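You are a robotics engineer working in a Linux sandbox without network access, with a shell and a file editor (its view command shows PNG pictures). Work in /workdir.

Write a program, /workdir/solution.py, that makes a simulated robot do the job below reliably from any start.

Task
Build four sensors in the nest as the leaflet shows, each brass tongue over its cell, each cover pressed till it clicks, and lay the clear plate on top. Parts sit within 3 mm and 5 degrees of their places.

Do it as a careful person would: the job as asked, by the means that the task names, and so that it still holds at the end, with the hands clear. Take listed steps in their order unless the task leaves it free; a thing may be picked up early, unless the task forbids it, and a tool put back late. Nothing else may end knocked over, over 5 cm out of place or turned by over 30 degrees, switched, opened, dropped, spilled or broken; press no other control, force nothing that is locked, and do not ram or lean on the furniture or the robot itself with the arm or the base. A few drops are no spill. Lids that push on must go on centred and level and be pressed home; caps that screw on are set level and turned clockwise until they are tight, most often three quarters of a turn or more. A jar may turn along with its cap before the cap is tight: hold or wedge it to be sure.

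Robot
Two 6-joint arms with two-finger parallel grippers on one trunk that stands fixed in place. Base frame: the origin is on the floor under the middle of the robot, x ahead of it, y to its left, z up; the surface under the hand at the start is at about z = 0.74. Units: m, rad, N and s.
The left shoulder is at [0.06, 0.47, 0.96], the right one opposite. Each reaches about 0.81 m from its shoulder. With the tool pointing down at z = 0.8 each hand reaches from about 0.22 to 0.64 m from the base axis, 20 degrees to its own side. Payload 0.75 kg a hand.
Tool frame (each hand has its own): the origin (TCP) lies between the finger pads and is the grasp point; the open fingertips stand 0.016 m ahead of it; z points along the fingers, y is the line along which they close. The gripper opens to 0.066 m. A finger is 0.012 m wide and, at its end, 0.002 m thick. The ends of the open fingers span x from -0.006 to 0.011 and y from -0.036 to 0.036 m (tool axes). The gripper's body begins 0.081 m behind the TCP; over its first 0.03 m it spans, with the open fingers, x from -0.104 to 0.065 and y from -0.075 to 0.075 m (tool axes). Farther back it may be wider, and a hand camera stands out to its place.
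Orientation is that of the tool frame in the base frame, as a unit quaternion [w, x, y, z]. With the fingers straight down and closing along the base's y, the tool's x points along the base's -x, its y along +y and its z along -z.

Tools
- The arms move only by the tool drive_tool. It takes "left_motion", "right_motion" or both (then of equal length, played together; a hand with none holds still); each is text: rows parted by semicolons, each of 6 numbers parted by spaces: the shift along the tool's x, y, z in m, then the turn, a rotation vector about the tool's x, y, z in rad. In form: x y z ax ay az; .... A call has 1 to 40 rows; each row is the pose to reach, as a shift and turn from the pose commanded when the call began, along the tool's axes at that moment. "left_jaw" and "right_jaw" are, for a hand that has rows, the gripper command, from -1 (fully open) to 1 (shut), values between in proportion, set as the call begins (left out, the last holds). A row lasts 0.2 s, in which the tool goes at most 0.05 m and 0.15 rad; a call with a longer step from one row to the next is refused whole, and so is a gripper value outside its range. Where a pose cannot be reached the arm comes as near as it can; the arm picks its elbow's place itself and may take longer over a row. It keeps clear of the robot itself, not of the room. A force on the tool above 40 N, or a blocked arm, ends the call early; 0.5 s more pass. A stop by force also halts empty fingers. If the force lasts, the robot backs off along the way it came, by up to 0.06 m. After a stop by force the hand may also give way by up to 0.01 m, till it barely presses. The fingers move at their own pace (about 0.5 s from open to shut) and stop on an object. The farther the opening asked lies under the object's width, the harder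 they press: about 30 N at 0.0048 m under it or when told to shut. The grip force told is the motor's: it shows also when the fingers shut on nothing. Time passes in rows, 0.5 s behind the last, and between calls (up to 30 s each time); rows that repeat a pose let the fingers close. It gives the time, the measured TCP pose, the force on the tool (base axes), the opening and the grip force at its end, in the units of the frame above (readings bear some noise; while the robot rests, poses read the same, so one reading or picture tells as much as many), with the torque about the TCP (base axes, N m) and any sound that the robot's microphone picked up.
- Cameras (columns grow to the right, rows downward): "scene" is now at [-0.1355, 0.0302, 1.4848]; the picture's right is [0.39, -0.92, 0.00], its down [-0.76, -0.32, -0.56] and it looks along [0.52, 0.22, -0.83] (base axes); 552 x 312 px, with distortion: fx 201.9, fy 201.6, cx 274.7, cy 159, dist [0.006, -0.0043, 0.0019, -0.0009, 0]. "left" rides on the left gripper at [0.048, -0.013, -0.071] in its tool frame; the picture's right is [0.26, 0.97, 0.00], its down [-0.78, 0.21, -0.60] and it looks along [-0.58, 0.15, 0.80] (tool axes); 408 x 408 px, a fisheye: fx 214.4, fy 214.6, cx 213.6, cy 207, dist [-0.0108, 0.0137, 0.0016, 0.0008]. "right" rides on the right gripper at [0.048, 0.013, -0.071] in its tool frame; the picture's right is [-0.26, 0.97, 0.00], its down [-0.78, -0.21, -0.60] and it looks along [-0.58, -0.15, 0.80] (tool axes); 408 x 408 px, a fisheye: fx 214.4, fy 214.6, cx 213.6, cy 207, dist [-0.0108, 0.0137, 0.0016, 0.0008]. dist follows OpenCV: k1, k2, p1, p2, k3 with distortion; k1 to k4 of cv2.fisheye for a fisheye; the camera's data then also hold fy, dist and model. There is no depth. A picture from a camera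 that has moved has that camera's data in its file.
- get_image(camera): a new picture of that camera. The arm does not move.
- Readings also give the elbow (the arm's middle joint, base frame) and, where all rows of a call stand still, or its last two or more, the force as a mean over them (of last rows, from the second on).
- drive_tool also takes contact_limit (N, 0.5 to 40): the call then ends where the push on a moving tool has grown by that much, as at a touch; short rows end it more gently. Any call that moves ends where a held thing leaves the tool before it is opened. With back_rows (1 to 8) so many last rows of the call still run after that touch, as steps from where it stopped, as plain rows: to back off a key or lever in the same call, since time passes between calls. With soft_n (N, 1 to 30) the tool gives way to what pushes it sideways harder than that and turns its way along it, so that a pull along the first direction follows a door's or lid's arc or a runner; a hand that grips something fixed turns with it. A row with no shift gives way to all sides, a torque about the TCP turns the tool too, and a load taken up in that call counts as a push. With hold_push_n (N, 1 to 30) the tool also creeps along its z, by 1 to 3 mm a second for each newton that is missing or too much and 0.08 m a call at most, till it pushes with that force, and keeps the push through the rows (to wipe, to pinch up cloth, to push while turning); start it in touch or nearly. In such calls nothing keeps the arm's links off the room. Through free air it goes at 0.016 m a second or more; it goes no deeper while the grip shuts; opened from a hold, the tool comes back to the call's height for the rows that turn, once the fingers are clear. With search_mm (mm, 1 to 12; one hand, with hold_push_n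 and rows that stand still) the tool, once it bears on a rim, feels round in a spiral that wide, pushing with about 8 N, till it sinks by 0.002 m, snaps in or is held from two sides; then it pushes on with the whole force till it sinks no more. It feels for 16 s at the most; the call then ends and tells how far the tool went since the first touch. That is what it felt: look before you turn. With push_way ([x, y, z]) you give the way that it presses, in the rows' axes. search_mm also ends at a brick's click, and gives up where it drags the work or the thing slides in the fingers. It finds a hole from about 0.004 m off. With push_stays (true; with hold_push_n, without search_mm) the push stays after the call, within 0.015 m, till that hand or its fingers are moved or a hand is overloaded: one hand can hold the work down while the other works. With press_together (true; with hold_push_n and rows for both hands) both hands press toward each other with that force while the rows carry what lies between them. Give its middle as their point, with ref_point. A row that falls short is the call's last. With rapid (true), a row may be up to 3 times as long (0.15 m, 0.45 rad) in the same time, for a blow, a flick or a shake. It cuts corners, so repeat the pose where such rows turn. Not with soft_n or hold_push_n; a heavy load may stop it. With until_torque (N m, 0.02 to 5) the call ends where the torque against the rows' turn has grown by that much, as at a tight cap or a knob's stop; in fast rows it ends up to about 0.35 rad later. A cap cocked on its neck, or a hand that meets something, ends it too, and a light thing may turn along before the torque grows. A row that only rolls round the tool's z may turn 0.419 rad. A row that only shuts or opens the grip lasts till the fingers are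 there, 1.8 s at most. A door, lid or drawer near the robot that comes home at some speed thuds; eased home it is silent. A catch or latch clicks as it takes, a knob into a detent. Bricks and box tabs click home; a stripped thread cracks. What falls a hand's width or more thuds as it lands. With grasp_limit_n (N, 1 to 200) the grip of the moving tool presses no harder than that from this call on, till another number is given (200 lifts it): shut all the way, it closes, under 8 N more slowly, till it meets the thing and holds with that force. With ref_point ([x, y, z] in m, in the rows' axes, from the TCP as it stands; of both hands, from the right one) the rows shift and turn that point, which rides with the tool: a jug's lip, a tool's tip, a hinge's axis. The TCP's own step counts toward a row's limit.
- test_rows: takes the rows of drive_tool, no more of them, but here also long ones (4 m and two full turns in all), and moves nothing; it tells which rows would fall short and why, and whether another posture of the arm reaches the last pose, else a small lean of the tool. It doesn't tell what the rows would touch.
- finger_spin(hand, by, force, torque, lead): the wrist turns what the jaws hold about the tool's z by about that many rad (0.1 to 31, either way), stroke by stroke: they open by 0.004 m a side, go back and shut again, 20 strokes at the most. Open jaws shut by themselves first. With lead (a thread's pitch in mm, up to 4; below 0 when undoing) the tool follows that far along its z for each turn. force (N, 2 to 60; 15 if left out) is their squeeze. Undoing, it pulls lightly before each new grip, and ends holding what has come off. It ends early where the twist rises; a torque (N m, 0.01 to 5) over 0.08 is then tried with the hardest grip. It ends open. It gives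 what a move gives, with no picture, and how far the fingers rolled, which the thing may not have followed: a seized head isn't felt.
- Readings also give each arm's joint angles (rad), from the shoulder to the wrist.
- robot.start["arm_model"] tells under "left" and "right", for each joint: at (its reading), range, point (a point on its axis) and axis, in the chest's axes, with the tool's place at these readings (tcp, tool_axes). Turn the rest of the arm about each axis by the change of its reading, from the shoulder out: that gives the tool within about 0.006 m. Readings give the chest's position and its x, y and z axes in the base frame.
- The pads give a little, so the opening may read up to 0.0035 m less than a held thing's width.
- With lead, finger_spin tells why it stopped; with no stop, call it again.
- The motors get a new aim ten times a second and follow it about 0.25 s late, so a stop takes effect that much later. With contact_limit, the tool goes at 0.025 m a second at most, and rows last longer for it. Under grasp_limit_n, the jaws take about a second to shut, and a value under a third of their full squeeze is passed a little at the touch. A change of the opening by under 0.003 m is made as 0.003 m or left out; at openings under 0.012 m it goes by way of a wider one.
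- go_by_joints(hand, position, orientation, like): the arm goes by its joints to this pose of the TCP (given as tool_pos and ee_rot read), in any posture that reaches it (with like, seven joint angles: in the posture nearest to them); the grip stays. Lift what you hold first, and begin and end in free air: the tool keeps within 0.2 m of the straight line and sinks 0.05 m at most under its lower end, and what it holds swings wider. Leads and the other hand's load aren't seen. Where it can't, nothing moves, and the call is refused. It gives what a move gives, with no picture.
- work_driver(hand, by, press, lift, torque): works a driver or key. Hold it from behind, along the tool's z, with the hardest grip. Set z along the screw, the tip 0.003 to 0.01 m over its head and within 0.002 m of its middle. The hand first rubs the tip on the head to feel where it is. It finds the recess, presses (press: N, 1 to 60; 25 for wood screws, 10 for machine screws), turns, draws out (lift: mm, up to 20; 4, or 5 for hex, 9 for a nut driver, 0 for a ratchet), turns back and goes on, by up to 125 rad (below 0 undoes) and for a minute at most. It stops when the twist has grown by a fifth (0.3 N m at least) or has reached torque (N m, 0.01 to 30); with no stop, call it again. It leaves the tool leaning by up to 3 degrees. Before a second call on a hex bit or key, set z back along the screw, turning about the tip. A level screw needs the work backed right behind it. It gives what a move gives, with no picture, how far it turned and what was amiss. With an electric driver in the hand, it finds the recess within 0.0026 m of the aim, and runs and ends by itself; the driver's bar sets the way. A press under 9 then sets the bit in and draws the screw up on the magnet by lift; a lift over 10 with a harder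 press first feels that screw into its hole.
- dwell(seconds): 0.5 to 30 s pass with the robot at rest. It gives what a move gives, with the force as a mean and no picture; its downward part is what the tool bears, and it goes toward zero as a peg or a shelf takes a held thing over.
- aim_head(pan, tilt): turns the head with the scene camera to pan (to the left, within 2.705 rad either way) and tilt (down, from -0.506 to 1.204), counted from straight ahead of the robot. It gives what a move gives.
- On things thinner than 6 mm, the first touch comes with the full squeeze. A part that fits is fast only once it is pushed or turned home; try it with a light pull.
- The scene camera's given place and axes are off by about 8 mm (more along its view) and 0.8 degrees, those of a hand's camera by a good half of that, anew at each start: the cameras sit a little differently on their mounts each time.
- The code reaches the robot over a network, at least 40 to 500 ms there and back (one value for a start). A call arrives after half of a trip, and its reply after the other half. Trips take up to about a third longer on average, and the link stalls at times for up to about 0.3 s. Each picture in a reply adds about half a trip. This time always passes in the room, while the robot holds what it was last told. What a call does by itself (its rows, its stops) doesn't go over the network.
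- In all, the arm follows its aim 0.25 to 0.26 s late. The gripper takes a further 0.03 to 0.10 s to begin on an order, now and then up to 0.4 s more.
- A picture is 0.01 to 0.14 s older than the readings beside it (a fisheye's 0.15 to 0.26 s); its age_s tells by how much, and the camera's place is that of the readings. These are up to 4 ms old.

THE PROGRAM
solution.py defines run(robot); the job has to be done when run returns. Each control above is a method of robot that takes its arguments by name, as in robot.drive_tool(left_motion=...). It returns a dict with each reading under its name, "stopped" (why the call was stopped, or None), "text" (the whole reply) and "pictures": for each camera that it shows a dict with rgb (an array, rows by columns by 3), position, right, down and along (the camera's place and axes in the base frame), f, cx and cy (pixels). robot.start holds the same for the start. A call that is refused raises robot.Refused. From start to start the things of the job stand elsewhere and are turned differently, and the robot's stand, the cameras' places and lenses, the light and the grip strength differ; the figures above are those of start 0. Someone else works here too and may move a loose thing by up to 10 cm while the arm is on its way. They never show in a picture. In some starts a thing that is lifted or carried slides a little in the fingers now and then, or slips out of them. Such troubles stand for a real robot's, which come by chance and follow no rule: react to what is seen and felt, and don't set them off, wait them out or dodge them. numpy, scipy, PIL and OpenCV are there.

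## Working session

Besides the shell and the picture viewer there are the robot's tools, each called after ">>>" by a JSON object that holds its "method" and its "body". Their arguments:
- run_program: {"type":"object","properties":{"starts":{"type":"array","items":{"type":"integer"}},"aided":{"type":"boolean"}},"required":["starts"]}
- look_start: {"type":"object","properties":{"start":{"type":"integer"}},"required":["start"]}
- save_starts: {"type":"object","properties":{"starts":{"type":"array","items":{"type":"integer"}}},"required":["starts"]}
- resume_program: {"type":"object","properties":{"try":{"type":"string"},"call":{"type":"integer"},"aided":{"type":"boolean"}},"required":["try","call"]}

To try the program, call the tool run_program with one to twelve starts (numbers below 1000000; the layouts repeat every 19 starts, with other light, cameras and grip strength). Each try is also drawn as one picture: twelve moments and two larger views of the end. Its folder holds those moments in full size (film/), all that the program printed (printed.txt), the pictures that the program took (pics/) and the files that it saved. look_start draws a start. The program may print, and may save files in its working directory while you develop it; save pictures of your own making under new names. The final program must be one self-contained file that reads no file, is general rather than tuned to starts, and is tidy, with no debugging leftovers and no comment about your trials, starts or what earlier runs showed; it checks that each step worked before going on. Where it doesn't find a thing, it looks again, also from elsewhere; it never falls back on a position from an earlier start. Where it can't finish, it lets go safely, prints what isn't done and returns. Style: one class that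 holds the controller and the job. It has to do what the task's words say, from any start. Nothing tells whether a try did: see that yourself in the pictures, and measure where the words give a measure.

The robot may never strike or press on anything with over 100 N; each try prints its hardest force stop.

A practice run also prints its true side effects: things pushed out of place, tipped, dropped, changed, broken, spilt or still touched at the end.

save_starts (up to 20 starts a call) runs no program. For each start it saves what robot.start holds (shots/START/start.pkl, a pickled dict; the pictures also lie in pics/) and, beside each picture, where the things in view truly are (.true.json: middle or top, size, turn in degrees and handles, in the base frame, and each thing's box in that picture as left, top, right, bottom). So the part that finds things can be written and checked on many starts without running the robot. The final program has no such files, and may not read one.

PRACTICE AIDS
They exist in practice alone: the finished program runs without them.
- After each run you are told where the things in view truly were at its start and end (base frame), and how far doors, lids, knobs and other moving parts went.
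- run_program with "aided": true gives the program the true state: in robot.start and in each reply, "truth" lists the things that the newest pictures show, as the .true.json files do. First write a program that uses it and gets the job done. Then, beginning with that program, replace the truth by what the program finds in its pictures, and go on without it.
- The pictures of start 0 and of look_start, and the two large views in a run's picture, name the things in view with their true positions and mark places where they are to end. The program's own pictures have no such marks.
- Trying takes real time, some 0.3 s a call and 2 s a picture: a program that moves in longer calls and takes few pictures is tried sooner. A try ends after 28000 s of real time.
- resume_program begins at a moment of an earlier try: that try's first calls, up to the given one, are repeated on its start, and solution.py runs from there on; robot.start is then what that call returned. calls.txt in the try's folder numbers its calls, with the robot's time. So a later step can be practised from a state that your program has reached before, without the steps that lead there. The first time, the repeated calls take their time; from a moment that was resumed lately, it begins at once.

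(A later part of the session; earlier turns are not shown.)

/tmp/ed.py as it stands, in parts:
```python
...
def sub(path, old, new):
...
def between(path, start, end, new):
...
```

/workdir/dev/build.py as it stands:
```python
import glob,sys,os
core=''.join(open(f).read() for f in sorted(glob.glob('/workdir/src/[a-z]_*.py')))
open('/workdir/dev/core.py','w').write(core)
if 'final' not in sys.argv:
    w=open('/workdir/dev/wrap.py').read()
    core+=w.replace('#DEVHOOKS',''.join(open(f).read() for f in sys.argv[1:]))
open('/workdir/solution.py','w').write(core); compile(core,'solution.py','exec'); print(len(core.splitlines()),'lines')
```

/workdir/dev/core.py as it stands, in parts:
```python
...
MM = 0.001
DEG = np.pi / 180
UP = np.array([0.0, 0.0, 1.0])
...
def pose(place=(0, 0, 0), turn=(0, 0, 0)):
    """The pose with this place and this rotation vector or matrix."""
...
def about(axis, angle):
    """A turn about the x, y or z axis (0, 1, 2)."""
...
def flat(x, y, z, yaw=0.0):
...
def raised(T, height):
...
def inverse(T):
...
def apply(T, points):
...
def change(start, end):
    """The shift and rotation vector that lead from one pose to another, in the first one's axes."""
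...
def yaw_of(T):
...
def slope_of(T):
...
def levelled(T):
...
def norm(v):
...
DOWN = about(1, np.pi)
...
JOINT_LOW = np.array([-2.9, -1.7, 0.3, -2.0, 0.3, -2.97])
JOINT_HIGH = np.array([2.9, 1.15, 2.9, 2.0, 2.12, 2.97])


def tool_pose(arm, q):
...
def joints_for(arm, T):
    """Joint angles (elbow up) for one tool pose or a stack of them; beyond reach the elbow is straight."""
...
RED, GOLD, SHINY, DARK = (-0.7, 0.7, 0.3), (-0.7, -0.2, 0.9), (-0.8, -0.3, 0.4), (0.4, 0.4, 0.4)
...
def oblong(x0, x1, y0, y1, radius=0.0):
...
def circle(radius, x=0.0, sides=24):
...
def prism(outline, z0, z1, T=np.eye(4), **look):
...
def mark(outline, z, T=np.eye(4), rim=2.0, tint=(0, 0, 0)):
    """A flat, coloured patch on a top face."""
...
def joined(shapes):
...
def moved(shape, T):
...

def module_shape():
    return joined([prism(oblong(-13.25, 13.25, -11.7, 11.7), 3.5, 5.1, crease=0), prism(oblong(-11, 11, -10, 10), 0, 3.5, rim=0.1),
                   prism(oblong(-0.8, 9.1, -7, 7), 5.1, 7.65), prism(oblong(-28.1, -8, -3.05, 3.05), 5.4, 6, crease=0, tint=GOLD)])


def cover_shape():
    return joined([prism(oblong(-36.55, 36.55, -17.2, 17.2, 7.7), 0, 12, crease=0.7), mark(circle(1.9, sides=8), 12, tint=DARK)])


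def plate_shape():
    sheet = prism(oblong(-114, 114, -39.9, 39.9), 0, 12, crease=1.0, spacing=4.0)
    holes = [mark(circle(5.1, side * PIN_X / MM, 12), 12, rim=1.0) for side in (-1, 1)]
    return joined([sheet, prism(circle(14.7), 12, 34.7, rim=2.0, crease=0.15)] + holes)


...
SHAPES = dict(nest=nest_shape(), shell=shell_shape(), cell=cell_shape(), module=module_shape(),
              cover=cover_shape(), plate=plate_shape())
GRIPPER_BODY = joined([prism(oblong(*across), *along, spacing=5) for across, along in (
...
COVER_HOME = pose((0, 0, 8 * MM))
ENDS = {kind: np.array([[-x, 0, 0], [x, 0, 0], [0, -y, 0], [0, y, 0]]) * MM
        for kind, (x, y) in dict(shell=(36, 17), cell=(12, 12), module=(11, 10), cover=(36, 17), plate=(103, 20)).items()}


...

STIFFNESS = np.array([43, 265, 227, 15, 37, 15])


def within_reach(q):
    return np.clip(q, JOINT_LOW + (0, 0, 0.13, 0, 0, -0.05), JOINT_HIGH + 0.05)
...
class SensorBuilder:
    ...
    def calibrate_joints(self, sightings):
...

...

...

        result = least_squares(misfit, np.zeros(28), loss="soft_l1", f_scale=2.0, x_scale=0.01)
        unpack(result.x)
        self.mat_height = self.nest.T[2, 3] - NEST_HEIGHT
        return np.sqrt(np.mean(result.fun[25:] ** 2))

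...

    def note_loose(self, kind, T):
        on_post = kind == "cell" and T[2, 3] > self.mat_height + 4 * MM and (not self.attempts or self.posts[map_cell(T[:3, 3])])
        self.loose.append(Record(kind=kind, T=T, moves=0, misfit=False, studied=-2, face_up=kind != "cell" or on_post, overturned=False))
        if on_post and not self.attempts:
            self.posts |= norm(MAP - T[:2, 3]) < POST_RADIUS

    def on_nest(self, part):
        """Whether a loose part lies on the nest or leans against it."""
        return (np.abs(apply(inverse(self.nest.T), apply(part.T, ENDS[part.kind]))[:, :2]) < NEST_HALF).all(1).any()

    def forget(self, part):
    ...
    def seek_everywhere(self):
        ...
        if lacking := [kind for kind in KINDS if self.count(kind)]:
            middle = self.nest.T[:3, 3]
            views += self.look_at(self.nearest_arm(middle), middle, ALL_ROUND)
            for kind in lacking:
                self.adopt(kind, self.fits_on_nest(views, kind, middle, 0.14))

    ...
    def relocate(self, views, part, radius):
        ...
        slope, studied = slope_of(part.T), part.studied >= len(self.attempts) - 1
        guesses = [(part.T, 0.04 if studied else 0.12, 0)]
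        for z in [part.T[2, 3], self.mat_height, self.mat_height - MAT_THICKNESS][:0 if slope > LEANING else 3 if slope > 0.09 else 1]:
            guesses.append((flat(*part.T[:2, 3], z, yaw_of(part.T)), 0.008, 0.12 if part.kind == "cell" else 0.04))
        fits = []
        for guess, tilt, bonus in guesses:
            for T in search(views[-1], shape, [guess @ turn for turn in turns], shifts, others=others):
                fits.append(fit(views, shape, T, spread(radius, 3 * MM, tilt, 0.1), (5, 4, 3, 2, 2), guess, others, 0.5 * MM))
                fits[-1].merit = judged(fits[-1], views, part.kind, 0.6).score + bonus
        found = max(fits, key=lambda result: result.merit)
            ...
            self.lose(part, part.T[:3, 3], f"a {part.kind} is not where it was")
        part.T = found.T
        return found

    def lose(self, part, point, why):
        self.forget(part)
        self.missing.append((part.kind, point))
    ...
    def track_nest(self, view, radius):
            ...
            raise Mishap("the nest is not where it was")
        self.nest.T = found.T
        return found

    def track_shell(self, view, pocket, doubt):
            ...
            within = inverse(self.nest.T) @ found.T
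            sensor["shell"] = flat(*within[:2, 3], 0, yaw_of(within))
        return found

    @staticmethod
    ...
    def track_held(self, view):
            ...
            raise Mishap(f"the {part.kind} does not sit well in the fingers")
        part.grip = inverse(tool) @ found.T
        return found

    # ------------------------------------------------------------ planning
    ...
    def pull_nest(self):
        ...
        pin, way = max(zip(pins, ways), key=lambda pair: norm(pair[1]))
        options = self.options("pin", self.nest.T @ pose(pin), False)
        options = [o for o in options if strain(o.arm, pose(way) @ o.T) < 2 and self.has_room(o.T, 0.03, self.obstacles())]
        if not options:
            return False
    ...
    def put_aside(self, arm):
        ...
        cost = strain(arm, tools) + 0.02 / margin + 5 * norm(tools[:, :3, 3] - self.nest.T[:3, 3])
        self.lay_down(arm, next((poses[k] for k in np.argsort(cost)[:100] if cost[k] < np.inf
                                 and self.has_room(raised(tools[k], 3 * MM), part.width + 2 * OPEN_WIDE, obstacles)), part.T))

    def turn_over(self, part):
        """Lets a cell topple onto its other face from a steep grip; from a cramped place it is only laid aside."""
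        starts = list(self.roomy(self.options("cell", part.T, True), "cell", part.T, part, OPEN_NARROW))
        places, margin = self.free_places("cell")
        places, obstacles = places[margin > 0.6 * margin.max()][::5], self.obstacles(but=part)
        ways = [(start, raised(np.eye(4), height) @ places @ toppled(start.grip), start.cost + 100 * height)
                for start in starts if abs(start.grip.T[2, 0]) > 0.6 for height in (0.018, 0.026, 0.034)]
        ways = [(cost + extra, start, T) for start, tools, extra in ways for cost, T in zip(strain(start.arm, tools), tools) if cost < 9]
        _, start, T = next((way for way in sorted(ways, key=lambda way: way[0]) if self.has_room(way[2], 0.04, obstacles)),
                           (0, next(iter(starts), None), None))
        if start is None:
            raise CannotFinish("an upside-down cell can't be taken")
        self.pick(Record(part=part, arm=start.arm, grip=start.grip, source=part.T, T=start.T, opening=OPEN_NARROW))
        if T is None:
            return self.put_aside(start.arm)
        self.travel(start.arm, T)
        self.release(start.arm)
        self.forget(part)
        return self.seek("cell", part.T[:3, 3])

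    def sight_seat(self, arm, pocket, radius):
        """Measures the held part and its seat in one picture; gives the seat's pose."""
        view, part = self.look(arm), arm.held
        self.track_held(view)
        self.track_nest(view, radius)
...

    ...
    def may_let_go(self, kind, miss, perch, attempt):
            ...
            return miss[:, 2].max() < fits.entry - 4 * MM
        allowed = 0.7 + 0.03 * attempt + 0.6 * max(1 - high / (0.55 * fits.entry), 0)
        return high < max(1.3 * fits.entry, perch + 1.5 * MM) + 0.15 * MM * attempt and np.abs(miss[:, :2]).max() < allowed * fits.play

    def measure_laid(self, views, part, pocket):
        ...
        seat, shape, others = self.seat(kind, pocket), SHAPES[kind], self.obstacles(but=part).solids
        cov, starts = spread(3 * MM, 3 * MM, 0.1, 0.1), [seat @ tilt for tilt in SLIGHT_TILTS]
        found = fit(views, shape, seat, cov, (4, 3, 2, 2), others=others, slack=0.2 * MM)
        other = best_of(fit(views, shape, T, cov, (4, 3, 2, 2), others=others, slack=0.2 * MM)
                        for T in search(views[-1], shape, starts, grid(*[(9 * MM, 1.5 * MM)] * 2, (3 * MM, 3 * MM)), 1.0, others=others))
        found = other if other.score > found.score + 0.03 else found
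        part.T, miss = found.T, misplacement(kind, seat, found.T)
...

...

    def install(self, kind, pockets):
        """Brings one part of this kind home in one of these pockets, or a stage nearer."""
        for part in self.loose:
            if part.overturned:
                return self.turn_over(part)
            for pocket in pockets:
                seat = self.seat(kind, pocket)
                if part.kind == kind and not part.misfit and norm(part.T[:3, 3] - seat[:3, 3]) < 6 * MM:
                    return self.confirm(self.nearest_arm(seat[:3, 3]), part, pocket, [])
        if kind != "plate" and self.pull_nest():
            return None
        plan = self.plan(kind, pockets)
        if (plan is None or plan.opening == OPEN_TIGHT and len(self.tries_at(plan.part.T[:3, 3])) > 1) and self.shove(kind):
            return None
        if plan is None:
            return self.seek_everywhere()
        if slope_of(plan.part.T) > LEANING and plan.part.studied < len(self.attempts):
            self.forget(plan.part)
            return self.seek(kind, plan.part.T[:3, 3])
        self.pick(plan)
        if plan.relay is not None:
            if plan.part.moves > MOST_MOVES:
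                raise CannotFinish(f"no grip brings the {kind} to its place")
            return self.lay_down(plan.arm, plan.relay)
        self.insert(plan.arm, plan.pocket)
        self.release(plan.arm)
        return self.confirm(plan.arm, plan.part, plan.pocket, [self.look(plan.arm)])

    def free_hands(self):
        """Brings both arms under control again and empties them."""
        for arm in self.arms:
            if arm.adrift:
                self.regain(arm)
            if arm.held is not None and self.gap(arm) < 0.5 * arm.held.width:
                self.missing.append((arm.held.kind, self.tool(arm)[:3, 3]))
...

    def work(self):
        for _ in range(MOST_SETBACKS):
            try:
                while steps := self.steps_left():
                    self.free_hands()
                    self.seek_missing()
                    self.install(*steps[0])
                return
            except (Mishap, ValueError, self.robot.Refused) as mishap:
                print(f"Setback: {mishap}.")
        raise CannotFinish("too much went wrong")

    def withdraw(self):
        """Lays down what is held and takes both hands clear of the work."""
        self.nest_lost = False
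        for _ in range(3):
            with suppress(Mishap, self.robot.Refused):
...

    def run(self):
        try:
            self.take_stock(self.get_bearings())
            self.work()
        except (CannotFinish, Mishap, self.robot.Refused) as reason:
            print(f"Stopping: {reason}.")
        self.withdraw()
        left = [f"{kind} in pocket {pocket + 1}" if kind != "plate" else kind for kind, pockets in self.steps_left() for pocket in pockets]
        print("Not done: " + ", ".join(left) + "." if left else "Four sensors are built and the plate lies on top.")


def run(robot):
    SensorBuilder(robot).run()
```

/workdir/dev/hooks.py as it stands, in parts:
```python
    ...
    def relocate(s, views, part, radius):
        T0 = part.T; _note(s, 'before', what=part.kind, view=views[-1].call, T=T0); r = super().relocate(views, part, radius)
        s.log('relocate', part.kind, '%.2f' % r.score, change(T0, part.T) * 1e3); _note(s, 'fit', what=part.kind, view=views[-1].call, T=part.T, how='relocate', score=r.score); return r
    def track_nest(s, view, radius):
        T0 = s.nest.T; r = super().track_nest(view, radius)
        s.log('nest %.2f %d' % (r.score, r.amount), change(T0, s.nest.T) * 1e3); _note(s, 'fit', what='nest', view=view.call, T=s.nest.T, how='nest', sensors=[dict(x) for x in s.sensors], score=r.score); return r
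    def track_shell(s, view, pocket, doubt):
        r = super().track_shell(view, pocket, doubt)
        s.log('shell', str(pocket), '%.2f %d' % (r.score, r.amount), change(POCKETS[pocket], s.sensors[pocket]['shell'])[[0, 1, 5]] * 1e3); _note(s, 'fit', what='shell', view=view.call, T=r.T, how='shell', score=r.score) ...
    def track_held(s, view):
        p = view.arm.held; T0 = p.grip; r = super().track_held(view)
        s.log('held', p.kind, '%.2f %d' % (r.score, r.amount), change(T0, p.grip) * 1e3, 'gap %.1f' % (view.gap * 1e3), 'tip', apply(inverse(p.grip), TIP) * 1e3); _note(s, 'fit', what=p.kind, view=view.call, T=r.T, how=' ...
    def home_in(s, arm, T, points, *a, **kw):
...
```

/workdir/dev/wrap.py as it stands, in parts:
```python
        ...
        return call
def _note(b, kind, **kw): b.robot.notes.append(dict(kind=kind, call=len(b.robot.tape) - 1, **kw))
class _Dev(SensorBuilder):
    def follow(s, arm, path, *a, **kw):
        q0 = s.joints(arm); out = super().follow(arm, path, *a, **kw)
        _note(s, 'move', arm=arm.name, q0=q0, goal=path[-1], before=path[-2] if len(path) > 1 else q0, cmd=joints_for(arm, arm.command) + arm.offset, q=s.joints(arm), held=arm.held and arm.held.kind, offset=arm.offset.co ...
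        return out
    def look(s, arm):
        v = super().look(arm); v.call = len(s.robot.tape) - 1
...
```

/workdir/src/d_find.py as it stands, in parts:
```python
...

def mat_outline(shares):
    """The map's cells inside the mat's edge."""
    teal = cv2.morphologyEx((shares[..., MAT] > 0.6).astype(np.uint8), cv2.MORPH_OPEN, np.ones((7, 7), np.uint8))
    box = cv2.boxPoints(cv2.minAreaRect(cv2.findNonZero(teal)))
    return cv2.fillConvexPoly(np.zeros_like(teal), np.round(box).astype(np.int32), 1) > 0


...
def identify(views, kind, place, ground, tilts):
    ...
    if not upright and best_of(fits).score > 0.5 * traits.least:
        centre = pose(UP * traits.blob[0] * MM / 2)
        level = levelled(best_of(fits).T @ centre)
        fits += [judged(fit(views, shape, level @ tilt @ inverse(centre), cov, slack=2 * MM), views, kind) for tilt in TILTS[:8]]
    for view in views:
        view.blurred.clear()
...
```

```bash
cd /workdir; cat > dev/tsurvey.py <<'EOF'
"""take_stock on the recorded surveys; compares with the truth"""
import sys,os; sys.path.insert(0,'/workdir/dev')
os.environ['OMP_NUM_THREADS']='1'
from rp import *
cv2.setNumThreads(1)
MID={'shell':(0,.0205,.012),'module':(-.0075,0,.004),'cell':(0,0,.0025),'cover':(0,0,.006),'plate':(0,0,.017)}
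runs=[os.path.basename(r) for p in sys.argv[2:] for r in sorted(glob.glob('/workdir/runs/%s*'%p))][int(sys.argv[1])::2]
for run in runs:
    b=builder(run); c=[n for n in b.notes if n['kind']=='calib'][-1]['call']
    V=[view_at(b,n['call']) for n in b.notes if n['kind']=='look' and n['call']<=c]
    b.take_stock(V)
    tr={}
    for k in range(c+1):
        for t in b.tape[k][2].get('truth') or []: tr[(t['name'],)+tuple(np.round(t['centre'],2))]=t
    out=[]
    for p in b.loose:
        m=apply(p.T,MID[p.kind]); L=[t for t in tr.values() if NAMES.get(t['name'])==p.kind]
        t=min(L,key=lambda t:norm((m-t['centre'])[:2]),default=None)
        if t is None or norm((m-t['centre'])[:2])>.02: out.append('%s? slope %d'%(p.kind,slope_of(p.T)/DEG)); continue
        d=slope_of(p.T)/DEG-t['tilt']
        if abs(d)>6: out.append('%s slope %d true %d'%(p.kind,slope_of(p.T)/DEG,t['tilt']))
    print(run,len(b.loose),[k for k,_ in b.missing],out,flush=True)
EOF
(timeout 560 python3 dev/tsurvey.py 0 034 026 > tmp/s0.txt 2>&1 &  timeout 560 python3 dev/tsurvey.py 1 034 026 > tmp/s1.txt 2>&1; wait); cat tmp/s0.txt tmp/s1.txt
```

```text
034_start76 17 [] ['cover? slope 0', 'cover? slope 1']
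034_start79 17 [] ['cover? slope 0', 'cover? slope 0']
034_start82 17 [] ['cover? slope 0']
034_start86 17 [] []
034_start91 17 [] ['cover? slope 0', 'cover? slope 25']
026_start58 16 ['module'] ['cover? slope 1', 'cover? slope 1']
026_start61 17 [] ['cover? slope 0', 'cover? slope 27']
026_start65 17 [] ['cover? slope 0', 'cover? slope 0']
034_start78 17 [] ['cover? slope 1', 'cover? slope 0']
034_start81 17 [] ['cover? slope 0', 'cover? slope 0']
034_start84 17 [] []
034_start89 17 [] ['cover? slope 0']
034_start94 17 [] ['cover? slope 2', 'cover? slope 0']
026_start60 16 ['module'] ['cover? slope 1', 'cover? slope 1']
026_start63 17 [] ['cover? slope 1', 'cover? slope 1']
026_start66 17 [] ['cover? slope 1', 'cover? slope 0']
```

```bash
cd /workdir; cat dev/lint.py; python3 dev/lint.py; awk 'length>120' dev/core.py | wc -l; awk 'length>130' dev/core.py | wc -l; cat dev/ed.py; cat dev/sum.py
```

```text
"""crude undefined-name / unused-name / unknown self attribute check on dev/core.py"""
import ast, builtins, sys, symtable, re
src=open(sys.argv[1] if len(sys.argv)>1 else '/workdir/dev/core.py').read(); tree=ast.parse(src)
top=symtable.symtable(src,'x','exec'); defined={s.get_name() for s in top.get_symbols() if s.is_assigned() or s.is_imported() or s.is_namespace()}
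used=set()
def walk(t):
    for s in t.get_symbols():
        if s.is_referenced() and (s.is_global() or t is top):
            used.add(s.get_name())
            if s.get_name() not in defined and not hasattr(builtins,s.get_name()): print('undefined',s.get_name(),'in',t.get_name())
        if t is not top and t.get_type()=='function' and s.is_local() and not s.is_referenced() and s.get_name() not in('_','self') and not any(c.lookup(s.get_name()).is_free() for c in t.get_children() if s.get_name() in c.get_identifiers()): pass
    for c in t.get_children(): walk(c)
walk(top); print('unused globals',sorted(defined-used))
cls=[n for n in tree.body if isinstance(n,ast.ClassDef) and n.name=='SensorBuilder'][0]
meths={n.name for n in cls.body if isinstance(n,ast.FunctionDef)}; st=set(); ld=set()
for n in ast.walk(cls):
    if isinstance(n,ast.Attribute) and isinstance(n.value,ast.Name) and n.value.id=='self': (st if isinstance(n.ctx,ast.Store) else ld).add(n.attr)
print('unknown self.',ld-st-meths,'unused methods',meths-ld-{'__init__','run'},'unused attrs',st-ld)
print('long lines',[i+1 for i,l in enumerate(src.splitlines()) if len(l)>132])
unused globals ['run']
unknown self. set() unused methods set() unused attrs set()
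long lines [1295, 1324, 1413, 1546, 1745, 1817, 1829, 1962]
43
13
import sys
def sub(path, old, new):
    p='/workdir/src/'+path; s=open(p).read()
    assert s.count(old)==1, (path, s.count(old), old[:70]); open(p,'w').write(s.replace(old,new))
def between(path, start, end, new):
    p='/workdir/src/'+path; s=open(p).read(); i=s.index(start); j=s.index(end,i+1); assert s.count(start)==1,(start,s.count(start)); open(p,'w').write(s[:i]+new+s[j:])
"""python3 dev/sum.py PREFIX : one line per run + true errors of the seated parts (aided runs)"""
import sys,os,re,collections; sys.path.insert(0,'/workdir/dev')
from rp import *
for d in sorted(glob.glob('/workdir/runs/%s*'%sys.argv[1])):
    run=os.path.basename(d); P=open(d+'/printed.txt').read().splitlines(); calls=open(d+'/calls.txt').read().splitlines()[-1].split()[:2]
    sb=collections.Counter(l[9:50] for l in P if l.startswith('Setback'))
    print(run,'L%d'%(int(run.split('start')[1])%19),calls,'DONE' if any(l.startswith('Four') for l in P) else 'FAILED',dict(sb))
    if os.path.exists(d+'/log.txt'):
        L=[l.split() for l in open(d+'/log.txt')]; last={}
        for w in L:
            if w[1]=='LAID' and 'TRUE' in w: last[w[2],w[3]]=(w[w.index('TRUE')+2],int(w[-1]))
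        bad={k:v for k,v in last.items() if v[1]>2 and k[0]!='cover'}
        C=collections.Counter(w[1] for w in L); print('     ',{k:C[k] for k in('SEEK','RESURVEY','HELDUP','TURNOVER','NESTAT') if C[k]},'relays',sum('relay' in w for w in L if w[1]=='PLAN'),'tight',sum('narrow-tight' in w for w in L),'tilted at end',bad or '')
```

```bash
cd /workdir; for f in src/*.py; do awk -v f=$(basename $f) 'length>120 {print f":"FNR":"$0}' $f; done
```

```text
b_shape.py:132:    return joined([prism(oblong(-13.25, 13.25, -11.7, 11.7), 3.5, 5.1, crease=0), prism(oblong(-11, 11, -10, 10), 0, 3.5, rim=0.1),
b_shape.py:133:                   prism(oblong(-0.8, 9.1, -7, 7), 5.1, 7.65), prism(oblong(-28.1, -8, -3.05, 3.05), 5.4, 6, crease=0, tint=GOLD)])
b_shape.py:137:    return joined([prism(oblong(-36.55, 36.55, -17.2, 17.2, 7.7), 0, 12, crease=0.7), mark(circle(1.9, sides=8), 12, tint=DARK)])
c_vis.py:177:        view.blurred[blur] = [cv2.GaussianBlur(s * view.free[..., None], (0, 0), blur) * (1 + blur) for s in view.slopes]
d_find.py:135:    response = cv2.filter2D(value * allowed, -1, core / core.sum()) - 0.8 * cv2.filter2D(value * allowed, -1, halo / halo.sum())
d_find.py:185:        steps = grid((traits.reach, traits.grain), (traits.reach, traits.grain), (10 * MM * (norm(sight) < 0.17), 10 * MM))
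d_find.py:196:        fits += [judged(fit(views, shape, level @ tilt @ inverse(centre), cov, slack=2 * MM), views, kind) for tilt in TILTS[:8]]
e_plan.py:21:        for kind, (x, y) in dict(shell=(36, 17), cell=(12, 12), module=(11, 10), cover=(36, 17), plate=(103, 20)).items()}
e_plan.py:76:    cell=make_grips(24.5, range(0, 360, 90), 2.0) + make_grips(24.5, np.arange(0, 360, 30)[np.arange(12) % 3 > 0], 2.0, rough=True),
e_plan.py:78:            + [shifted(grip, 0, y, 1) for grip in make_grips(26.5, (90, 270), 2.0, 10, rough=True) for y in (-10.5, 10.5)]),
e_plan.py:83:GRIPS["cover"] += askew([shifted(grip, x, 0, abs(x) / 30) for grip in make_grips(34, (0, 180), 3.5) for x in (-21, 0, 21)])
e_plan.py:102:            yield flat(*point, outward) @ about(1, -lean) @ DOWN @ about(2, turn) @ pose(-corner), lean ** 2 + 0.2 * abs(turn)
e_plan.py:176:               and distance_between(GRIPPER_BODY, S, obstacles) > 7 * MM - 2 * graze for S in (T, backed_off(T, 5 * MM)))
f_ctl.py:4:STEPS = ([("shell", (0, 1, 2, 3))] + [(kind, pockets) for pockets in ((0,), (1, 2, 3)) for kind in ("cell", "module", "cover")]
f_ctl.py:88:            order = {arm.name + "_motion": "; ".join(" ".join(f"{v:.6f}" for v in change(arm.command, T)) for T in batch)}
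f_ctl.py:137:            if (apply(self.tool(arm), points) - apply(tool_pose(arm, arm.goal), points)).mean(0) @ axes[:, 2] > MOST_LAG:
f_ctl.py:140:            self.follow(arm, [joints_for(arm, S) for S in self.way_down(arm, drop, points, -gain * miss, axes, 1.5 * MM)])
f_ctl.py:308:                near = [view for arm in self.arms[::-1] for view in self.look_at(arm, self.nest.T[:3, 3], CALIBRATION_VIEWS)]
g_job.py:9:                    pieces.append(moved(SHAPES[kind], sensor[kind] if kind == "shell" else sensor["shell"] @ sensor[kind]))
g_job.py:43:        on_post = kind == "cell" and T[2, 3] > self.mat_height + 4 * MM and (not self.attempts or self.posts[map_cell(T[:3, 3])])
g_job.py:44:        self.loose.append(Record(kind=kind, T=T, moves=0, misfit=False, studied=-2, face_up=kind != "cell" or on_post, overturned=False))
g_job.py:73:        return [identify(views, kind, place, ground, tilts) for tilts, most in ((LEVEL, None), (TILTS, 12)) for place in places[:most]]
g_job.py:100:        self.taken = cv2.morphologyEx((shares[..., MAT] < 0.5).astype(np.uint8), cv2.MORPH_OPEN, np.ones((2, 2), np.uint8)) > 0
g_job.py:162:        for z in [part.T[2, 3], self.mat_height, self.mat_height - MAT_THICKNESS][:0 if slope > LEANING else 3 if slope > 0.09 else 1]:
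g_job.py:167:                fits.append(fit(views, shape, T, spread(radius, 3 * MM, tilt, 0.1), (5, 4, 3, 2, 2), guess, others, 0.5 * MM))
g_job.py:184:        starts = search(view, shape, [self.nest.T], grid((radius, radius / 4), (radius, radius / 4), (0, 1)), 2.0, 2, others)
g_job.py:270:                    plans.append(Record(part=part, pocket=pocket, arm=end.arm, grip=end.grip, source=source, T=T, relay=None,
g_job.py:283:        poses = np.array([flat(x, y, self.mat_height, yaw * DEG) for x, y in spots for yaw in range(0, 360, 20)]).reshape(-1, 4, 4)
g_job.py:295:        lay = np.array([strain(s.arm, poses @ s.grip.held) + s.cost + s.grip.cost + self.wariness(part, s.arm, s.T) for s in starts])
g_job.py:336:                if (cost < 4 and start[0] < self.far_edge + 5 * MM and self.has_room(pose(-3 * MM * push.out) @ T, 0.0, everything)
g_job.py:348:                grips = self.roomy(self.options(part.kind, push.after, True)[:40], part.kind, push.after, part, OPEN_WIDE)
g_job.py:388:        options = [o for o in options if strain(o.arm, pose(way) @ o.T) < 2 and self.has_room(o.T, 0.03, self.obstacles())]
g_job.py:439:        if strain(arm, part.T @ grip.T) == np.inf or norm(change(plan.source, part.T) * (1, 1, 1, 0.05, 0.05, 0.05)) > 8 * MM:
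g_job.py:485:                                 and self.has_room(raised(tools[k], 3 * MM), part.width + 2 * OPEN_WIDE, obstacles)), part.T))
g_job.py:494:        ways = [(cost + extra, start, T) for start, tools, extra in ways for cost, T in zip(strain(start.arm, tools), tools) if cost < 9]
g_job.py:495:        _, start, T = next((way for way in sorted(ways, key=lambda way: way[0]) if self.has_room(way[2], 0.04, obstacles)),
g_job.py:566:        return high < max(1.3 * fits.entry, perch + 1.5 * MM) + 0.15 * MM * attempt and np.abs(miss[:, :2]).max() < allowed * fits.play
g_job.py:578:                        for T in search(views[-1], shape, starts, grid(*[(9 * MM, 1.5 * MM)] * 2, (3 * MM, 3 * MM)), 1.0, others=others))
g_job.py:581:        found.excess = max(miss[:, 2].max() / min(0.6 * fits.entry, 3.5 * MM), np.abs(miss[:, :2]).max() / (fits.play + 1.1 * MM))
g_job.py:591:            beyond_doubt = found.seen and part.face_up and found.excess < 0.85 and len(views) > (part.kind in ("cell", "module"))
g_job.py:616:            _, arm, T = next((way for way in ways if way[0] < np.inf and self.has_room(way[2], 0.0, obstacles)), ways[0])
g_job.py:651:        if (plan is None or plan.opening == OPEN_TIGHT and len(self.tries_at(plan.part.T[:3, 3])) > 1) and self.shove(kind):
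g_job.py:711:        left = [f"{kind} in pocket {pocket + 1}" if kind != "plate" else kind for kind, pockets in self.steps_left() for pocket in pockets]
```

```bash
cd /workdir; cp dev/core.py tmp/core_pretidy.py; cat > tmp/e.py <<'EOF'
import sys; sys.path.insert(0,'/workdir/dev')
from ed import *
between('b_shape.py','def module_shape','def plate_shape','''def module_shape():
    board = prism(oblong(-13.25, 13.25, -11.7, 11.7), 3.5, 5.1, crease=0)
    foot = prism(oblong(-11, 11, -10, 10), 0, 3.5, rim=0.1)
    tongue = prism(oblong(-28.1, -8, -3.05, 3.05), 5.4, 6, crease=0, tint=GOLD)
    return joined([board, foot, prism(oblong(-0.8, 9.1, -7, 7), 5.1, 7.65), tongue])


def cover_shape():
    body = prism(oblong(-36.55, 36.55, -17.2, 17.2, 7.7), 0, 12, crease=0.7)
    return joined([body, mark(circle(1.9, sides=8), 12, tint=DARK)])


''')
sub('c_vis.py','''        view.blurred[blur] = [cv2.GaussianBlur(s * view.free[..., None], (0, 0), blur) * (1 + blur) for s in view.slopes]
''','''        view.blurred[blur] = [cv2.GaussianBlur(slope * view.free[..., None], (0, 0), blur) * (1 + blur)
                              for slope in view.slopes]
''')
sub('d_find.py','''    response = cv2.filter2D(value * allowed, -1, core / core.sum()) - 0.8 * cv2.filter2D(value * allowed, -1, halo / halo.sum())
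    places = []
''','''    within, around = (cv2.filter2D(value * allowed, -1, mask / mask.sum()) for mask in (core, halo))
    response, places = within - 0.8 * around, []
''')
sub('d_find.py','''        steps = grid((traits.reach, traits.grain), (traits.reach, traits.grain), (10 * MM * (norm(sight) < 0.17), 10 * MM))
''','''        steps = grid(*[(traits.reach, traits.grain)] * 2, (10 * MM * (norm(sight) < 0.17), 10 * MM))
''')
sub('d_find.py','''        centre = pose(UP * traits.blob[0] * MM / 2)
        level = levelled(best_of(fits).T @ centre)
        fits += [judged(fit(views, shape, level @ tilt @ inverse(centre), cov, slack=2 * MM), views, kind) for tilt in TILTS[:8]]
''','''        centre = pose(UP * traits.blob[0] * MM / 2)
        starts = [levelled(best_of(fits).T @ centre) @ tilt @ inverse(centre) for tilt in TILTS[:8]]
        fits += [judged(fit(views, shape, T, cov, slack=2 * MM), views, kind) for T in starts]
''')
sub('e_plan.py','''ENDS = {kind: np.array([[-x, 0, 0], [x, 0, 0], [0, -y, 0], [0, y, 0]]) * MM
        for kind, (x, y) in dict(shell=(36, 17), cell=(12, 12), module=(11, 10), cover=(36, 17), plate=(103, 20)).items()}
''','''HALF_SIZES = dict(shell=(36, 17), cell=(12, 12), module=(11, 10), cover=(36, 17), plate=(103, 20))
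ENDS = {kind: np.array([[-x, 0, 0], [x, 0, 0], [0, -y, 0], [0, y, 0]]) * MM for kind, (x, y) in HALF_SIZES.items()}
''')
sub('e_plan.py','''    cell=make_grips(24.5, range(0, 360, 90), 2.0) + make_grips(24.5, np.arange(0, 360, 30)[np.arange(12) % 3 > 0], 2.0, rough=True),
''','''    cell=(make_grips(24.5, range(0, 360, 90), 2.0)
          + make_grips(24.5, [turn for turn in range(0, 360, 30) if turn % 90], 2.0, rough=True)),
''')
sub('e_plan.py','''            + [shifted(grip, 0, y, 1) for grip in make_grips(26.5, (90, 270), 2.0, 10, rough=True) for y in (-10.5, 10.5)]),
''','''            + [shifted(grip, 0, y, 1)
               for grip in make_grips(26.5, (90, 270), 2.0, 10, rough=True) for y in (-10.5, 10.5)]),
''')
sub('e_plan.py','''GRIPS["cover"] += askew([shifted(grip, x, 0, abs(x) / 30) for grip in make_grips(34, (0, 180), 3.5) for x in (-21, 0, 21)])
''','''GRIPS["cover"] += askew([shifted(grip, x, 0, abs(x) / 30)
                         for grip in make_grips(34, (0, 180), 3.5) for x in (-21, 0, 21)])
''')
sub('e_plan.py','''            yield flat(*point, outward) @ about(1, -lean) @ DOWN @ about(2, turn) @ pose(-corner), lean ** 2 + 0.2 * abs(turn)
''','''            T = flat(*point, outward) @ about(1, -lean) @ DOWN @ about(2, turn) @ pose(-corner)
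            yield T, lean ** 2 + 0.2 * abs(turn)
''')
sub('e_plan.py','''               and distance_between(GRIPPER_BODY, S, obstacles) > 7 * MM - 2 * graze for S in (T, backed_off(T, 5 * MM)))
''','''               and distance_between(GRIPPER_BODY, S, obstacles) > 7 * MM - 2 * graze
               for S in (T, backed_off(T, 5 * MM)))
''')
sub('e_plan.py','''STIFFNESS = np.array([43, 265, 227, 15, 37, 15])


''','')
sub('a_geom.py','''JOINT_HIGH = np.array([2.9, 1.15, 2.9, 2.0, 2.12, 2.97])
''','''JOINT_HIGH = np.array([2.9, 1.15, 2.9, 2.0, 2.12, 2.97])
STIFFNESS = np.array([43, 265, 227, 15, 37, 15])
''')
sub('f_ctl.py','''STEPS = ([("shell", (0, 1, 2, 3))] + [(kind, pockets) for pockets in ((0,), (1, 2, 3)) for kind in ("cell", "module", "cover")]
         + [("plate", (0,))])
''','''# The leaflet's steps, each as a kind of part and the pockets that get one.
STEPS = (("shell", (0, 1, 2, 3)), ("cell", (0,)), ("module", (0,)), ("cover", (0,)),
         ("cell", (1, 2, 3)), ("module", (1, 2, 3)), ("cover", (1, 2, 3)), ("plate", (0,)))
''')
sub('f_ctl.py','''            order = {arm.name + "_motion": "; ".join(" ".join(f"{v:.6f}" for v in change(arm.command, T)) for T in batch)}
''','''            motion = "; ".join(" ".join(f"{value:.6f}" for value in change(arm.command, T)) for T in batch)
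            order = {arm.name + "_motion": motion}
''')
sub('f_ctl.py','''            if (apply(self.tool(arm), points) - apply(tool_pose(arm, arm.goal), points)).mean(0) @ axes[:, 2] > MOST_LAG:
                return False
''','''            lag = apply(self.tool(arm), points) - apply(tool_pose(arm, arm.goal), points)
            if lag.mean(0) @ axes[:, 2] > MOST_LAG:
                return False
''')
sub('f_ctl.py','''            self.follow(arm, [joints_for(arm, S) for S in self.way_down(arm, drop, points, -gain * miss, axes, 1.5 * MM)])
''','''            path = self.way_down(arm, drop, points, -gain * miss, axes, 1.5 * MM)
            self.follow(arm, [joints_for(arm, S) for S in path])
''')
sub('f_ctl.py','''                near = [view for arm in self.arms[::-1] for view in self.look_at(arm, self.nest.T[:3, 3], CALIBRATION_VIEWS)]
''','''                middle = self.nest.T[:3, 3]
                near = [view for arm in self.arms[::-1] for view in self.look_at(arm, middle, CALIBRATION_VIEWS)]
''')
sub('g_job.py','''                    pieces.append(moved(SHAPES[kind], sensor[kind] if kind == "shell" else sensor["shell"] @ sensor[kind]))
''','''                    T = sensor["shell"] if kind == "shell" else sensor["shell"] @ sensor[kind]
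                    pieces.append(moved(SHAPES[kind], T))
''')
between('g_job.py','    def note_loose','    def on_nest','''    def note_loose(self, kind, T):
        """Notes a loose part; a cell is known to lie face up only while it rests on its post."""
        untouched = not self.attempts
        on_post = kind == "cell" and T[2, 3] > self.mat_height + 4 * MM and (untouched or self.posts[map_cell(T[:3, 3])])
        self.loose.append(Record(kind=kind, T=T, moves=0, misfit=False, studied=-2, overturned=False,
                                 face_up=kind != "cell" or on_post))
        if on_post and untouched:
            self.posts |= norm(MAP - T[:2, 3]) < POST_RADIUS

''')
sub('g_job.py','''        untouched = not self.attempts
        on_post = kind == "cell" and T[2, 3] > self.mat_height + 4 * MM and (untouched or self.posts[map_cell(T[:3, 3])])
''','''        untouched, high = not self.attempts, T[2, 3] > self.mat_height + 4 * MM
        on_post = kind == "cell" and high and (untouched or self.posts[map_cell(T[:3, 3])])
''')
sub('g_job.py','''        return [identify(views, kind, place, ground, tilts) for tilts, most in ((LEVEL, None), (TILTS, 12)) for place in places[:most]]
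''','''        return [identify(views, kind, place, ground, tilts)
                for tilts, most in ((LEVEL, None), (TILTS, 12)) for place in places[:most]]
''')
sub('g_job.py','''        self.taken = cv2.morphologyEx((shares[..., MAT] < 0.5).astype(np.uint8), cv2.MORPH_OPEN, np.ones((2, 2), np.uint8)) > 0
''','''        self.taken = opened(shares[..., MAT] < 0.5, 2) > 0
''')
sub('d_find.py','''def mat_outline(shares):
    """The map's cells inside the mat's edge."""
    teal = cv2.morphologyEx((shares[..., MAT] > 0.6).astype(np.uint8), cv2.MORPH_OPEN, np.ones((7, 7), np.uint8))
''','''def opened(mask, size):
    """The mask without its specks."""
    return cv2.morphologyEx(mask.astype(np.uint8), cv2.MORPH_OPEN, np.ones((size, size), np.uint8))


def mat_outline(shares):
    """The map's cells inside the mat's edge."""
    teal = opened(shares[..., MAT] > 0.6, 7)
''')
sub('g_job.py','''        guesses = [(part.T, 0.04 if studied else 0.12, 0)]
        for z in [part.T[2, 3], self.mat_height, self.mat_height - MAT_THICKNESS][:0 if slope > LEANING else 3 if slope > 0.09 else 1]:
            guesses.append((flat(*part.T[:2, 3], z, yaw_of(part.T)), 0.008, 0.12 if part.kind == "cell" else 0.04))
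        fits = []
        for guess, tilt, bonus in guesses:
            for T in search(views[-1], shape, [guess @ turn for turn in turns], shifts, others=others):
                fits.append(fit(views, shape, T, spread(radius, 3 * MM, tilt, 0.1), (5, 4, 3, 2, 2), guess, others, 0.5 * MM))
''','''        guesses, fits = [(part.T, 0.04 if studied else 0.12, 0)], []
        if slope <= LEANING:
            for z in [part.T[2, 3]] + [self.mat_height, self.mat_height - MAT_THICKNESS] * bool(slope > 0.09):
                guesses.append((flat(*part.T[:2, 3], z, yaw_of(part.T)), 0.008, 0.12 if part.kind == "cell" else 0.04))
        for guess, tilt, bonus in guesses:
            cov = spread(radius, 3 * MM, tilt, 0.1)
            for T in search(views[-1], shape, [guess @ turn for turn in turns], shifts, others=others):
                fits.append(fit(views, shape, T, cov, (5, 4, 3, 2, 2), guess, others, 0.5 * MM))
''')
sub('g_job.py','''        part.T = found.T
        return found

    def lose(self, part, point, why):
''','''        part.T = found.T

    def lose(self, part, point, why):
        """Gives up a part's place and has it sought near a point."""
''')
sub('g_job.py','''        starts = search(view, shape, [self.nest.T], grid((radius, radius / 4), (radius, radius / 4), (0, 1)), 2.0, 2, others)
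''','''        starts = search(view, shape, [self.nest.T], grid(*[(radius, radius / 4)] * 2, (0, 1)), 2.0, 2, others)
''')
sub('g_job.py','''        self.nest.T = found.T
        return found
''','''        self.nest.T = found.T
''')
sub('g_job.py','''            sensor["shell"] = flat(*within[:2, 3], 0, yaw_of(within))
        return found
''','''            sensor["shell"] = flat(*within[:2, 3], 0, yaw_of(within))
''')
sub('g_job.py','''        part.grip = inverse(tool) @ found.T
        return found
''','''        part.grip = inverse(tool) @ found.T
''')
sub('g_job.py','''                    plans.append(Record(part=part, pocket=pocket, arm=end.arm, grip=end.grip, source=source, T=T, relay=None,
                                        opening=opening, cost=cost + self.wariness(part, end.arm, T)))
''','''                    plans.append(Record(part=part, pocket=pocket, arm=end.arm, grip=end.grip, source=source, T=T,
                                        relay=None, opening=opening, cost=cost + self.wariness(part, end.arm, T)))
''')
sub('g_job.py','''        poses = np.array([flat(x, y, self.mat_height, yaw * DEG) for x, y in spots for yaw in range(0, 360, 20)]).reshape(-1, 4, 4)
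        outline = outline[::max(1, len(outline) // 80)]
''','''        poses = np.array([flat(x, y, self.mat_height, yaw * DEG) for x, y in spots for yaw in range(0, 360, 20)])
        poses, outline = poses.reshape(-1, 4, 4), outline[::max(1, len(outline) // 80)]
''')
sub('g_job.py','''        lay = np.array([strain(s.arm, poses @ s.grip.held) + s.cost + s.grip.cost + self.wariness(part, s.arm, s.T) for s in starts])
''','''        lay = np.array([strain(start.arm, poses @ start.grip.held) + start.cost + start.grip.cost
                        + self.wariness(part, start.arm, start.T) for start in starts])
''')
sub('g_job.py','''                if (cost < 4 and start[0] < self.far_edge + 5 * MM and self.has_room(pose(-3 * MM * push.out) @ T, 0.0, everything)
''','''                if (cost < 4 and start[0] < self.far_edge + 5 * MM
                        and self.has_room(pose(-3 * MM * push.out) @ T, 0.0, everything)
''')
sub('g_job.py','''                grips = self.roomy(self.options(part.kind, push.after, True)[:40], part.kind, push.after, part, OPEN_WIDE)
''','''                options = self.options(part.kind, push.after, True)[:40]
                grips = self.roomy(options, part.kind, push.after, part, OPEN_WIDE)
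''')
sub('g_job.py','''        options = self.options("pin", self.nest.T @ pose(pin), False)
        options = [o for o in options if strain(o.arm, pose(way) @ o.T) < 2 and self.has_room(o.T, 0.03, self.obstacles())]
''','''        options = [option for option in self.options("pin", self.nest.T @ pose(pin), False)
                   if strain(option.arm, pose(way) @ option.T) < 2 and self.has_room(option.T, 0.03, self.obstacles())]
''')
sub('g_job.py','''        if strain(arm, part.T @ grip.T) == np.inf or norm(change(plan.source, part.T) * (1, 1, 1, 0.05, 0.05, 0.05)) > 8 * MM:
''','''        surprise = norm(change(plan.source, part.T) * (1, 1, 1, 0.05, 0.05, 0.05))
        if strain(arm, part.T @ grip.T) == np.inf or surprise > 8 * MM:
''')
sub('g_job.py','''        self.lay_down(arm, next((poses[k] for k in np.argsort(cost)[:100] if cost[k] < np.inf
                                 and self.has_room(raised(tools[k], 3 * MM), part.width + 2 * OPEN_WIDE, obstacles)), part.T))
''','''        places = (poses[k] for k in np.argsort(cost)[:100] if cost[k] < np.inf
                  and self.has_room(raised(tools[k], 3 * MM), part.width + 2 * OPEN_WIDE, obstacles))
        self.lay_down(arm, next(places, part.T))
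''')
between('g_job.py','    def turn_over','    def sight_seat','''    def turn_over(self, part):
        """Lets a cell topple onto its other face from a steep grip; from a cramped place it is only laid aside."""
        starts = list(self.roomy(self.options("cell", part.T, True), "cell", part.T, part, OPEN_NARROW))
        if not starts:
            raise CannotFinish("an upside-down cell can't be taken")
        places, margin = self.free_places("cell")
        places, obstacles, ways = places[margin > 0.6 * margin.max()][::5], self.obstacles(but=part), []
        for start, height in product(starts, (0.018, 0.026, 0.034)):
            if abs(start.grip.T[2, 0]) > 0.6:
                tools = raised(places, height) @ toppled(start.grip)
                ways += [(cost + start.cost + 100 * height, start, T)
                         for cost, T in zip(strain(start.arm, tools), tools) if cost < 9]
        ways.sort(key=lambda way: way[0])
        _, start, T = next((way for way in ways if self.has_room(way[2], 0.04, obstacles)), (0, starts[0], None))
        self.pick(Record(part=part, arm=start.arm, grip=start.grip, source=part.T, T=start.T, opening=OPEN_NARROW))
        if T is None:
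            self.put_aside(start.arm)
        else:
            self.travel(start.arm, T)
            self.release(start.arm)
            self.forget(part)
            self.seek("cell", part.T[:3, 3])

''')
sub('g_job.py','''        allowed = 0.7 + 0.03 * attempt + 0.6 * max(1 - high / (0.55 * fits.entry), 0)
        return high < max(1.3 * fits.entry, perch + 1.5 * MM) + 0.15 * MM * attempt and np.abs(miss[:, :2]).max() < allowed * fits.play
''','''        highest = max(1.3 * fits.entry, perch + 1.5 * MM) + 0.15 * MM * attempt
        widest = fits.play * (0.7 + 0.03 * attempt + 0.6 * max(1 - high / (0.55 * fits.entry), 0))
        return high < highest and np.abs(miss[:, :2]).max() < widest
''')
sub('g_job.py','''        cov, starts = spread(3 * MM, 3 * MM, 0.1, 0.1), [seat @ tilt for tilt in SLIGHT_TILTS]
''','''        cov, shifts = spread(3 * MM, 3 * MM, 0.1, 0.1), grid(*[(9 * MM, 1.5 * MM)] * 2, (3 * MM, 3 * MM))
        starts = search(views[-1], shape, [seat @ tilt for tilt in SLIGHT_TILTS], shifts, 1.0, others=others)
''')
sub('g_job.py','''        other = best_of(fit(views, shape, T, cov, (4, 3, 2, 2), others=others, slack=0.2 * MM)
                        for T in search(views[-1], shape, starts, grid(*[(9 * MM, 1.5 * MM)] * 2, (3 * MM, 3 * MM)), 1.0, others=others))
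''','''        other = best_of(fit(views, shape, T, cov, others=others, slack=0.2 * MM) for T in starts)
''')
sub('g_job.py','''        found = fit(views, shape, seat, cov, (4, 3, 2, 2), others=others, slack=0.2 * MM)
''','''        found = fit(views, shape, seat, cov, others=others, slack=0.2 * MM)
''')
sub('g_job.py','''        found.excess = max(miss[:, 2].max() / min(0.6 * fits.entry, 3.5 * MM), np.abs(miss[:, :2]).max() / (fits.play + 1.1 * MM))
''','''        found.excess = max(miss[:, 2].max() / min(0.6 * fits.entry, 3.5 * MM),
                           np.abs(miss[:, :2]).max() / (fits.play + 1.1 * MM))
''')
sub('g_job.py','''            beyond_doubt = found.seen and part.face_up and found.excess < 0.85 and len(views) > (part.kind in ("cell", "module"))
''','''            enough = len(views) >= (2 if part.kind in ("cell", "module") else 1)
            beyond_doubt = enough and found.seen and part.face_up and found.excess < 0.85
''')
sub('g_job.py','''            _, arm, T = next((way for way in ways if way[0] < np.inf and self.has_room(way[2], 0.0, obstacles)), ways[0])
''','''            clear = (way for way in ways if way[0] < np.inf and self.has_room(way[2], 0.0, obstacles))
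            _, arm, T = next(clear, ways[0])
''')
between('g_job.py','    def install','    def free_hands','''    def install(self, kind, pockets):
        """Brings one part of this kind home in one of these pockets, or a stage nearer."""
        for part in self.loose:
            if part.overturned:
                self.turn_over(part)
                return
            for pocket in pockets:
                place = self.seat(kind, pocket)[:3, 3]
                if part.kind == kind and not part.misfit and norm(part.T[:3, 3] - place) < 6 * MM:
                    self.confirm(self.nearest_arm(place), part, pocket, [])
                    return
        if kind != "plate" and self.pull_nest():
            return
        plan = self.plan(kind, pockets)
        stuck = plan is None or plan.opening == OPEN_TIGHT and len(self.tries_at(plan.part.T[:3, 3])) > 1
        if stuck and self.shove(kind):
            return
        if plan is None:
            self.seek_everywhere()
        elif slope_of(plan.part.T) > LEANING and plan.part.studied < len(self.attempts):
            self.forget(plan.part)
            self.seek(kind, plan.part.T[:3, 3])
        elif plan.relay is not None:
            if plan.part.moves >= MOST_MOVES:
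                raise CannotFinish(f"no grip brings the {kind} to its place")
            self.pick(plan)
            self.lay_down(plan.arm, plan.relay)
        else:
            self.pick(plan)
            self.insert(plan.arm, plan.pocket)
            self.release(plan.arm)
            self.confirm(plan.arm, plan.part, plan.pocket, [self.look(plan.arm)])

''')
between('g_job.py','    def work','    def withdraw','''    def work(self):
        """Goes through the leaflet's steps; after a setback it tidies up and takes up the step again."""
        for _ in range(MOST_SETBACKS):
            try:
                while steps := self.steps_left():
                    self.free_hands()
                    if self.mat is None:
                        self.take_stock(self.get_bearings())
                    self.seek_missing()
                    self.install(*steps[0])
                return
            except (Mishap, ValueError, self.robot.Refused) as mishap:
                print(f"Setback: {mishap}.")
        raise CannotFinish("too much went wrong")

''')
between('g_job.py','    def run(self)','def run(robot)','''    def run(self):
        """Does the job; whatever stops it, the hands end empty and clear and what is left is told."""
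        try:
            self.work()
        except Exception as reason:
            print(f"Stopping: {reason}.")
        self.withdraw()
        left = [kind if kind == "plate" else f"{kind} in pocket {pocket + 1}"
                for kind, pockets in self.steps_left() for pocket in pockets]
        print("Not done: " + ", ".join(left) + "." if left else "Four sensors are built and the plate lies on top.")


''')
sub('f_ctl.py','''        unpack(result.x)
''','''        unpack(result.x)
''')
EOF
python3 tmp/e.py && python3 dev/build.py final && python3 dev/lint.py; awk 'length>120' dev/core.py; grep -n "def raised" -A2 src/a_geom.py
```

```text
2008 lines
unused globals ['run']
unknown self. set() unused methods set() unused attrs set()
long lines []
45:def raised(T, height):
46-    return pose(UP * height) @ T
47-
```

```bash
cd /workdir; python3 - <<'EOF'
p='dev/hooks.py'; s=open(p).read()
s=s.replace("r = super().relocate(views, part, radius)\n","_fits.clear(); super().relocate(views, part, radius); r = next(f for f in _fits if f.T is part.T)\n")
s=s.replace("r = super().track_nest(view, radius)\n","_fits.clear(); super().track_nest(view, radius); r = best_of(_fits)\n")
s=s.replace("r = super().track_shell(view, pocket, doubt)\n","_fits.clear(); super().track_shell(view, pocket, doubt); r = best_of(_fits)\n")
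s=s.replace("r = super().track_held(view)\n","_fits.clear(); super().track_held(view); r = best_of(_fits)\n")
open(p,'w').write(s)
p='dev/wrap.py'; s=open(p).read()
s=s.replace("def _note(b","import collections as _co\n_fits, _fit = _co.deque(maxlen=60), fit\ndef fit(*a, **kw):\n    r = _fit(*a, **kw); _fits.append(r); return r\ndef _note(b")
s=s.replace("class _Dev(SensorBuilder):\n","class _Dev(SensorBuilder):\n    def work(s):\n        try: super().work()\n        except CannotFinish: raise\n        except Exception: open('log.txt', 'a').write('   0 CRASH ' + _tb.format_exc()); raise\n")
open(p,'w').write(s)
EOF
python3 dev/build.py dev/hooks.py
cat > dev/same.py <<'EOF'
"""replays a tape through core.py and reports where its calls first differ"""
import sys,os; sys.path.insert(0,'/workdir/dev')
os.environ['OMP_NUM_THREADS']='1'
from rp import *
cv2.setNumThreads(1)
tape,_=load(sys.argv[1])
class Stop(BaseException): pass
class R(Replay):
    def __getattr__(s,name):
        def call(**kw):
            s.k+=1; n,k0,r=s.tape[s.k]
            if n!=name or k0!=kw: print('differs at',s.k,'of',len(s.tape),n,name,str(k0)[:100],str(kw)[:100]); raise Stop
            return fat(r)
        return call
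r=R(tape)
try: SensorBuilder(r).run(); print('same to the end',r.k,len(tape))
except Stop: pass
EOF
(timeout 570 python3 dev/same.py 034_start86 > tmp/s0.txt 2>&1 &  timeout 570 python3 dev/same.py 034_start79 > tmp/s1.txt 2>&1; wait); cat tmp/s0.txt tmp/s1.txt
```

```text
2108 lines
Setback: a module is not where it was.
Setback: a cell is not where it was.
Setback: the module's seat is out of this grip's reach.
differs at 590 of 750 drive_tool drive_tool {'right_motion': '0.016111 0.007536 0.001890 -0.020865 0.007167 0.083022; 0.031826 0.015577 0.003459 {'right_motion': '0.016092 0.007537 0.001885 -0.020880 0.007231 0.083020; 0.031790 0.015577 0.003450
differs at 480 of 805 drive_tool drive_tool {'left_motion': '-0.010143 -0.012476 0.002986 0.006515 -0.006353 -0.007852; -0.019669 -0.025750 0.00 {'left_motion': '-0.010136 -0.012531 0.002987 0.007233 -0.006330 -0.007522; -0.019651 -0.025852 0.00
```

```bash
cd /workdir; cp -r src tmp/src_035
```

```text
(no output)
```

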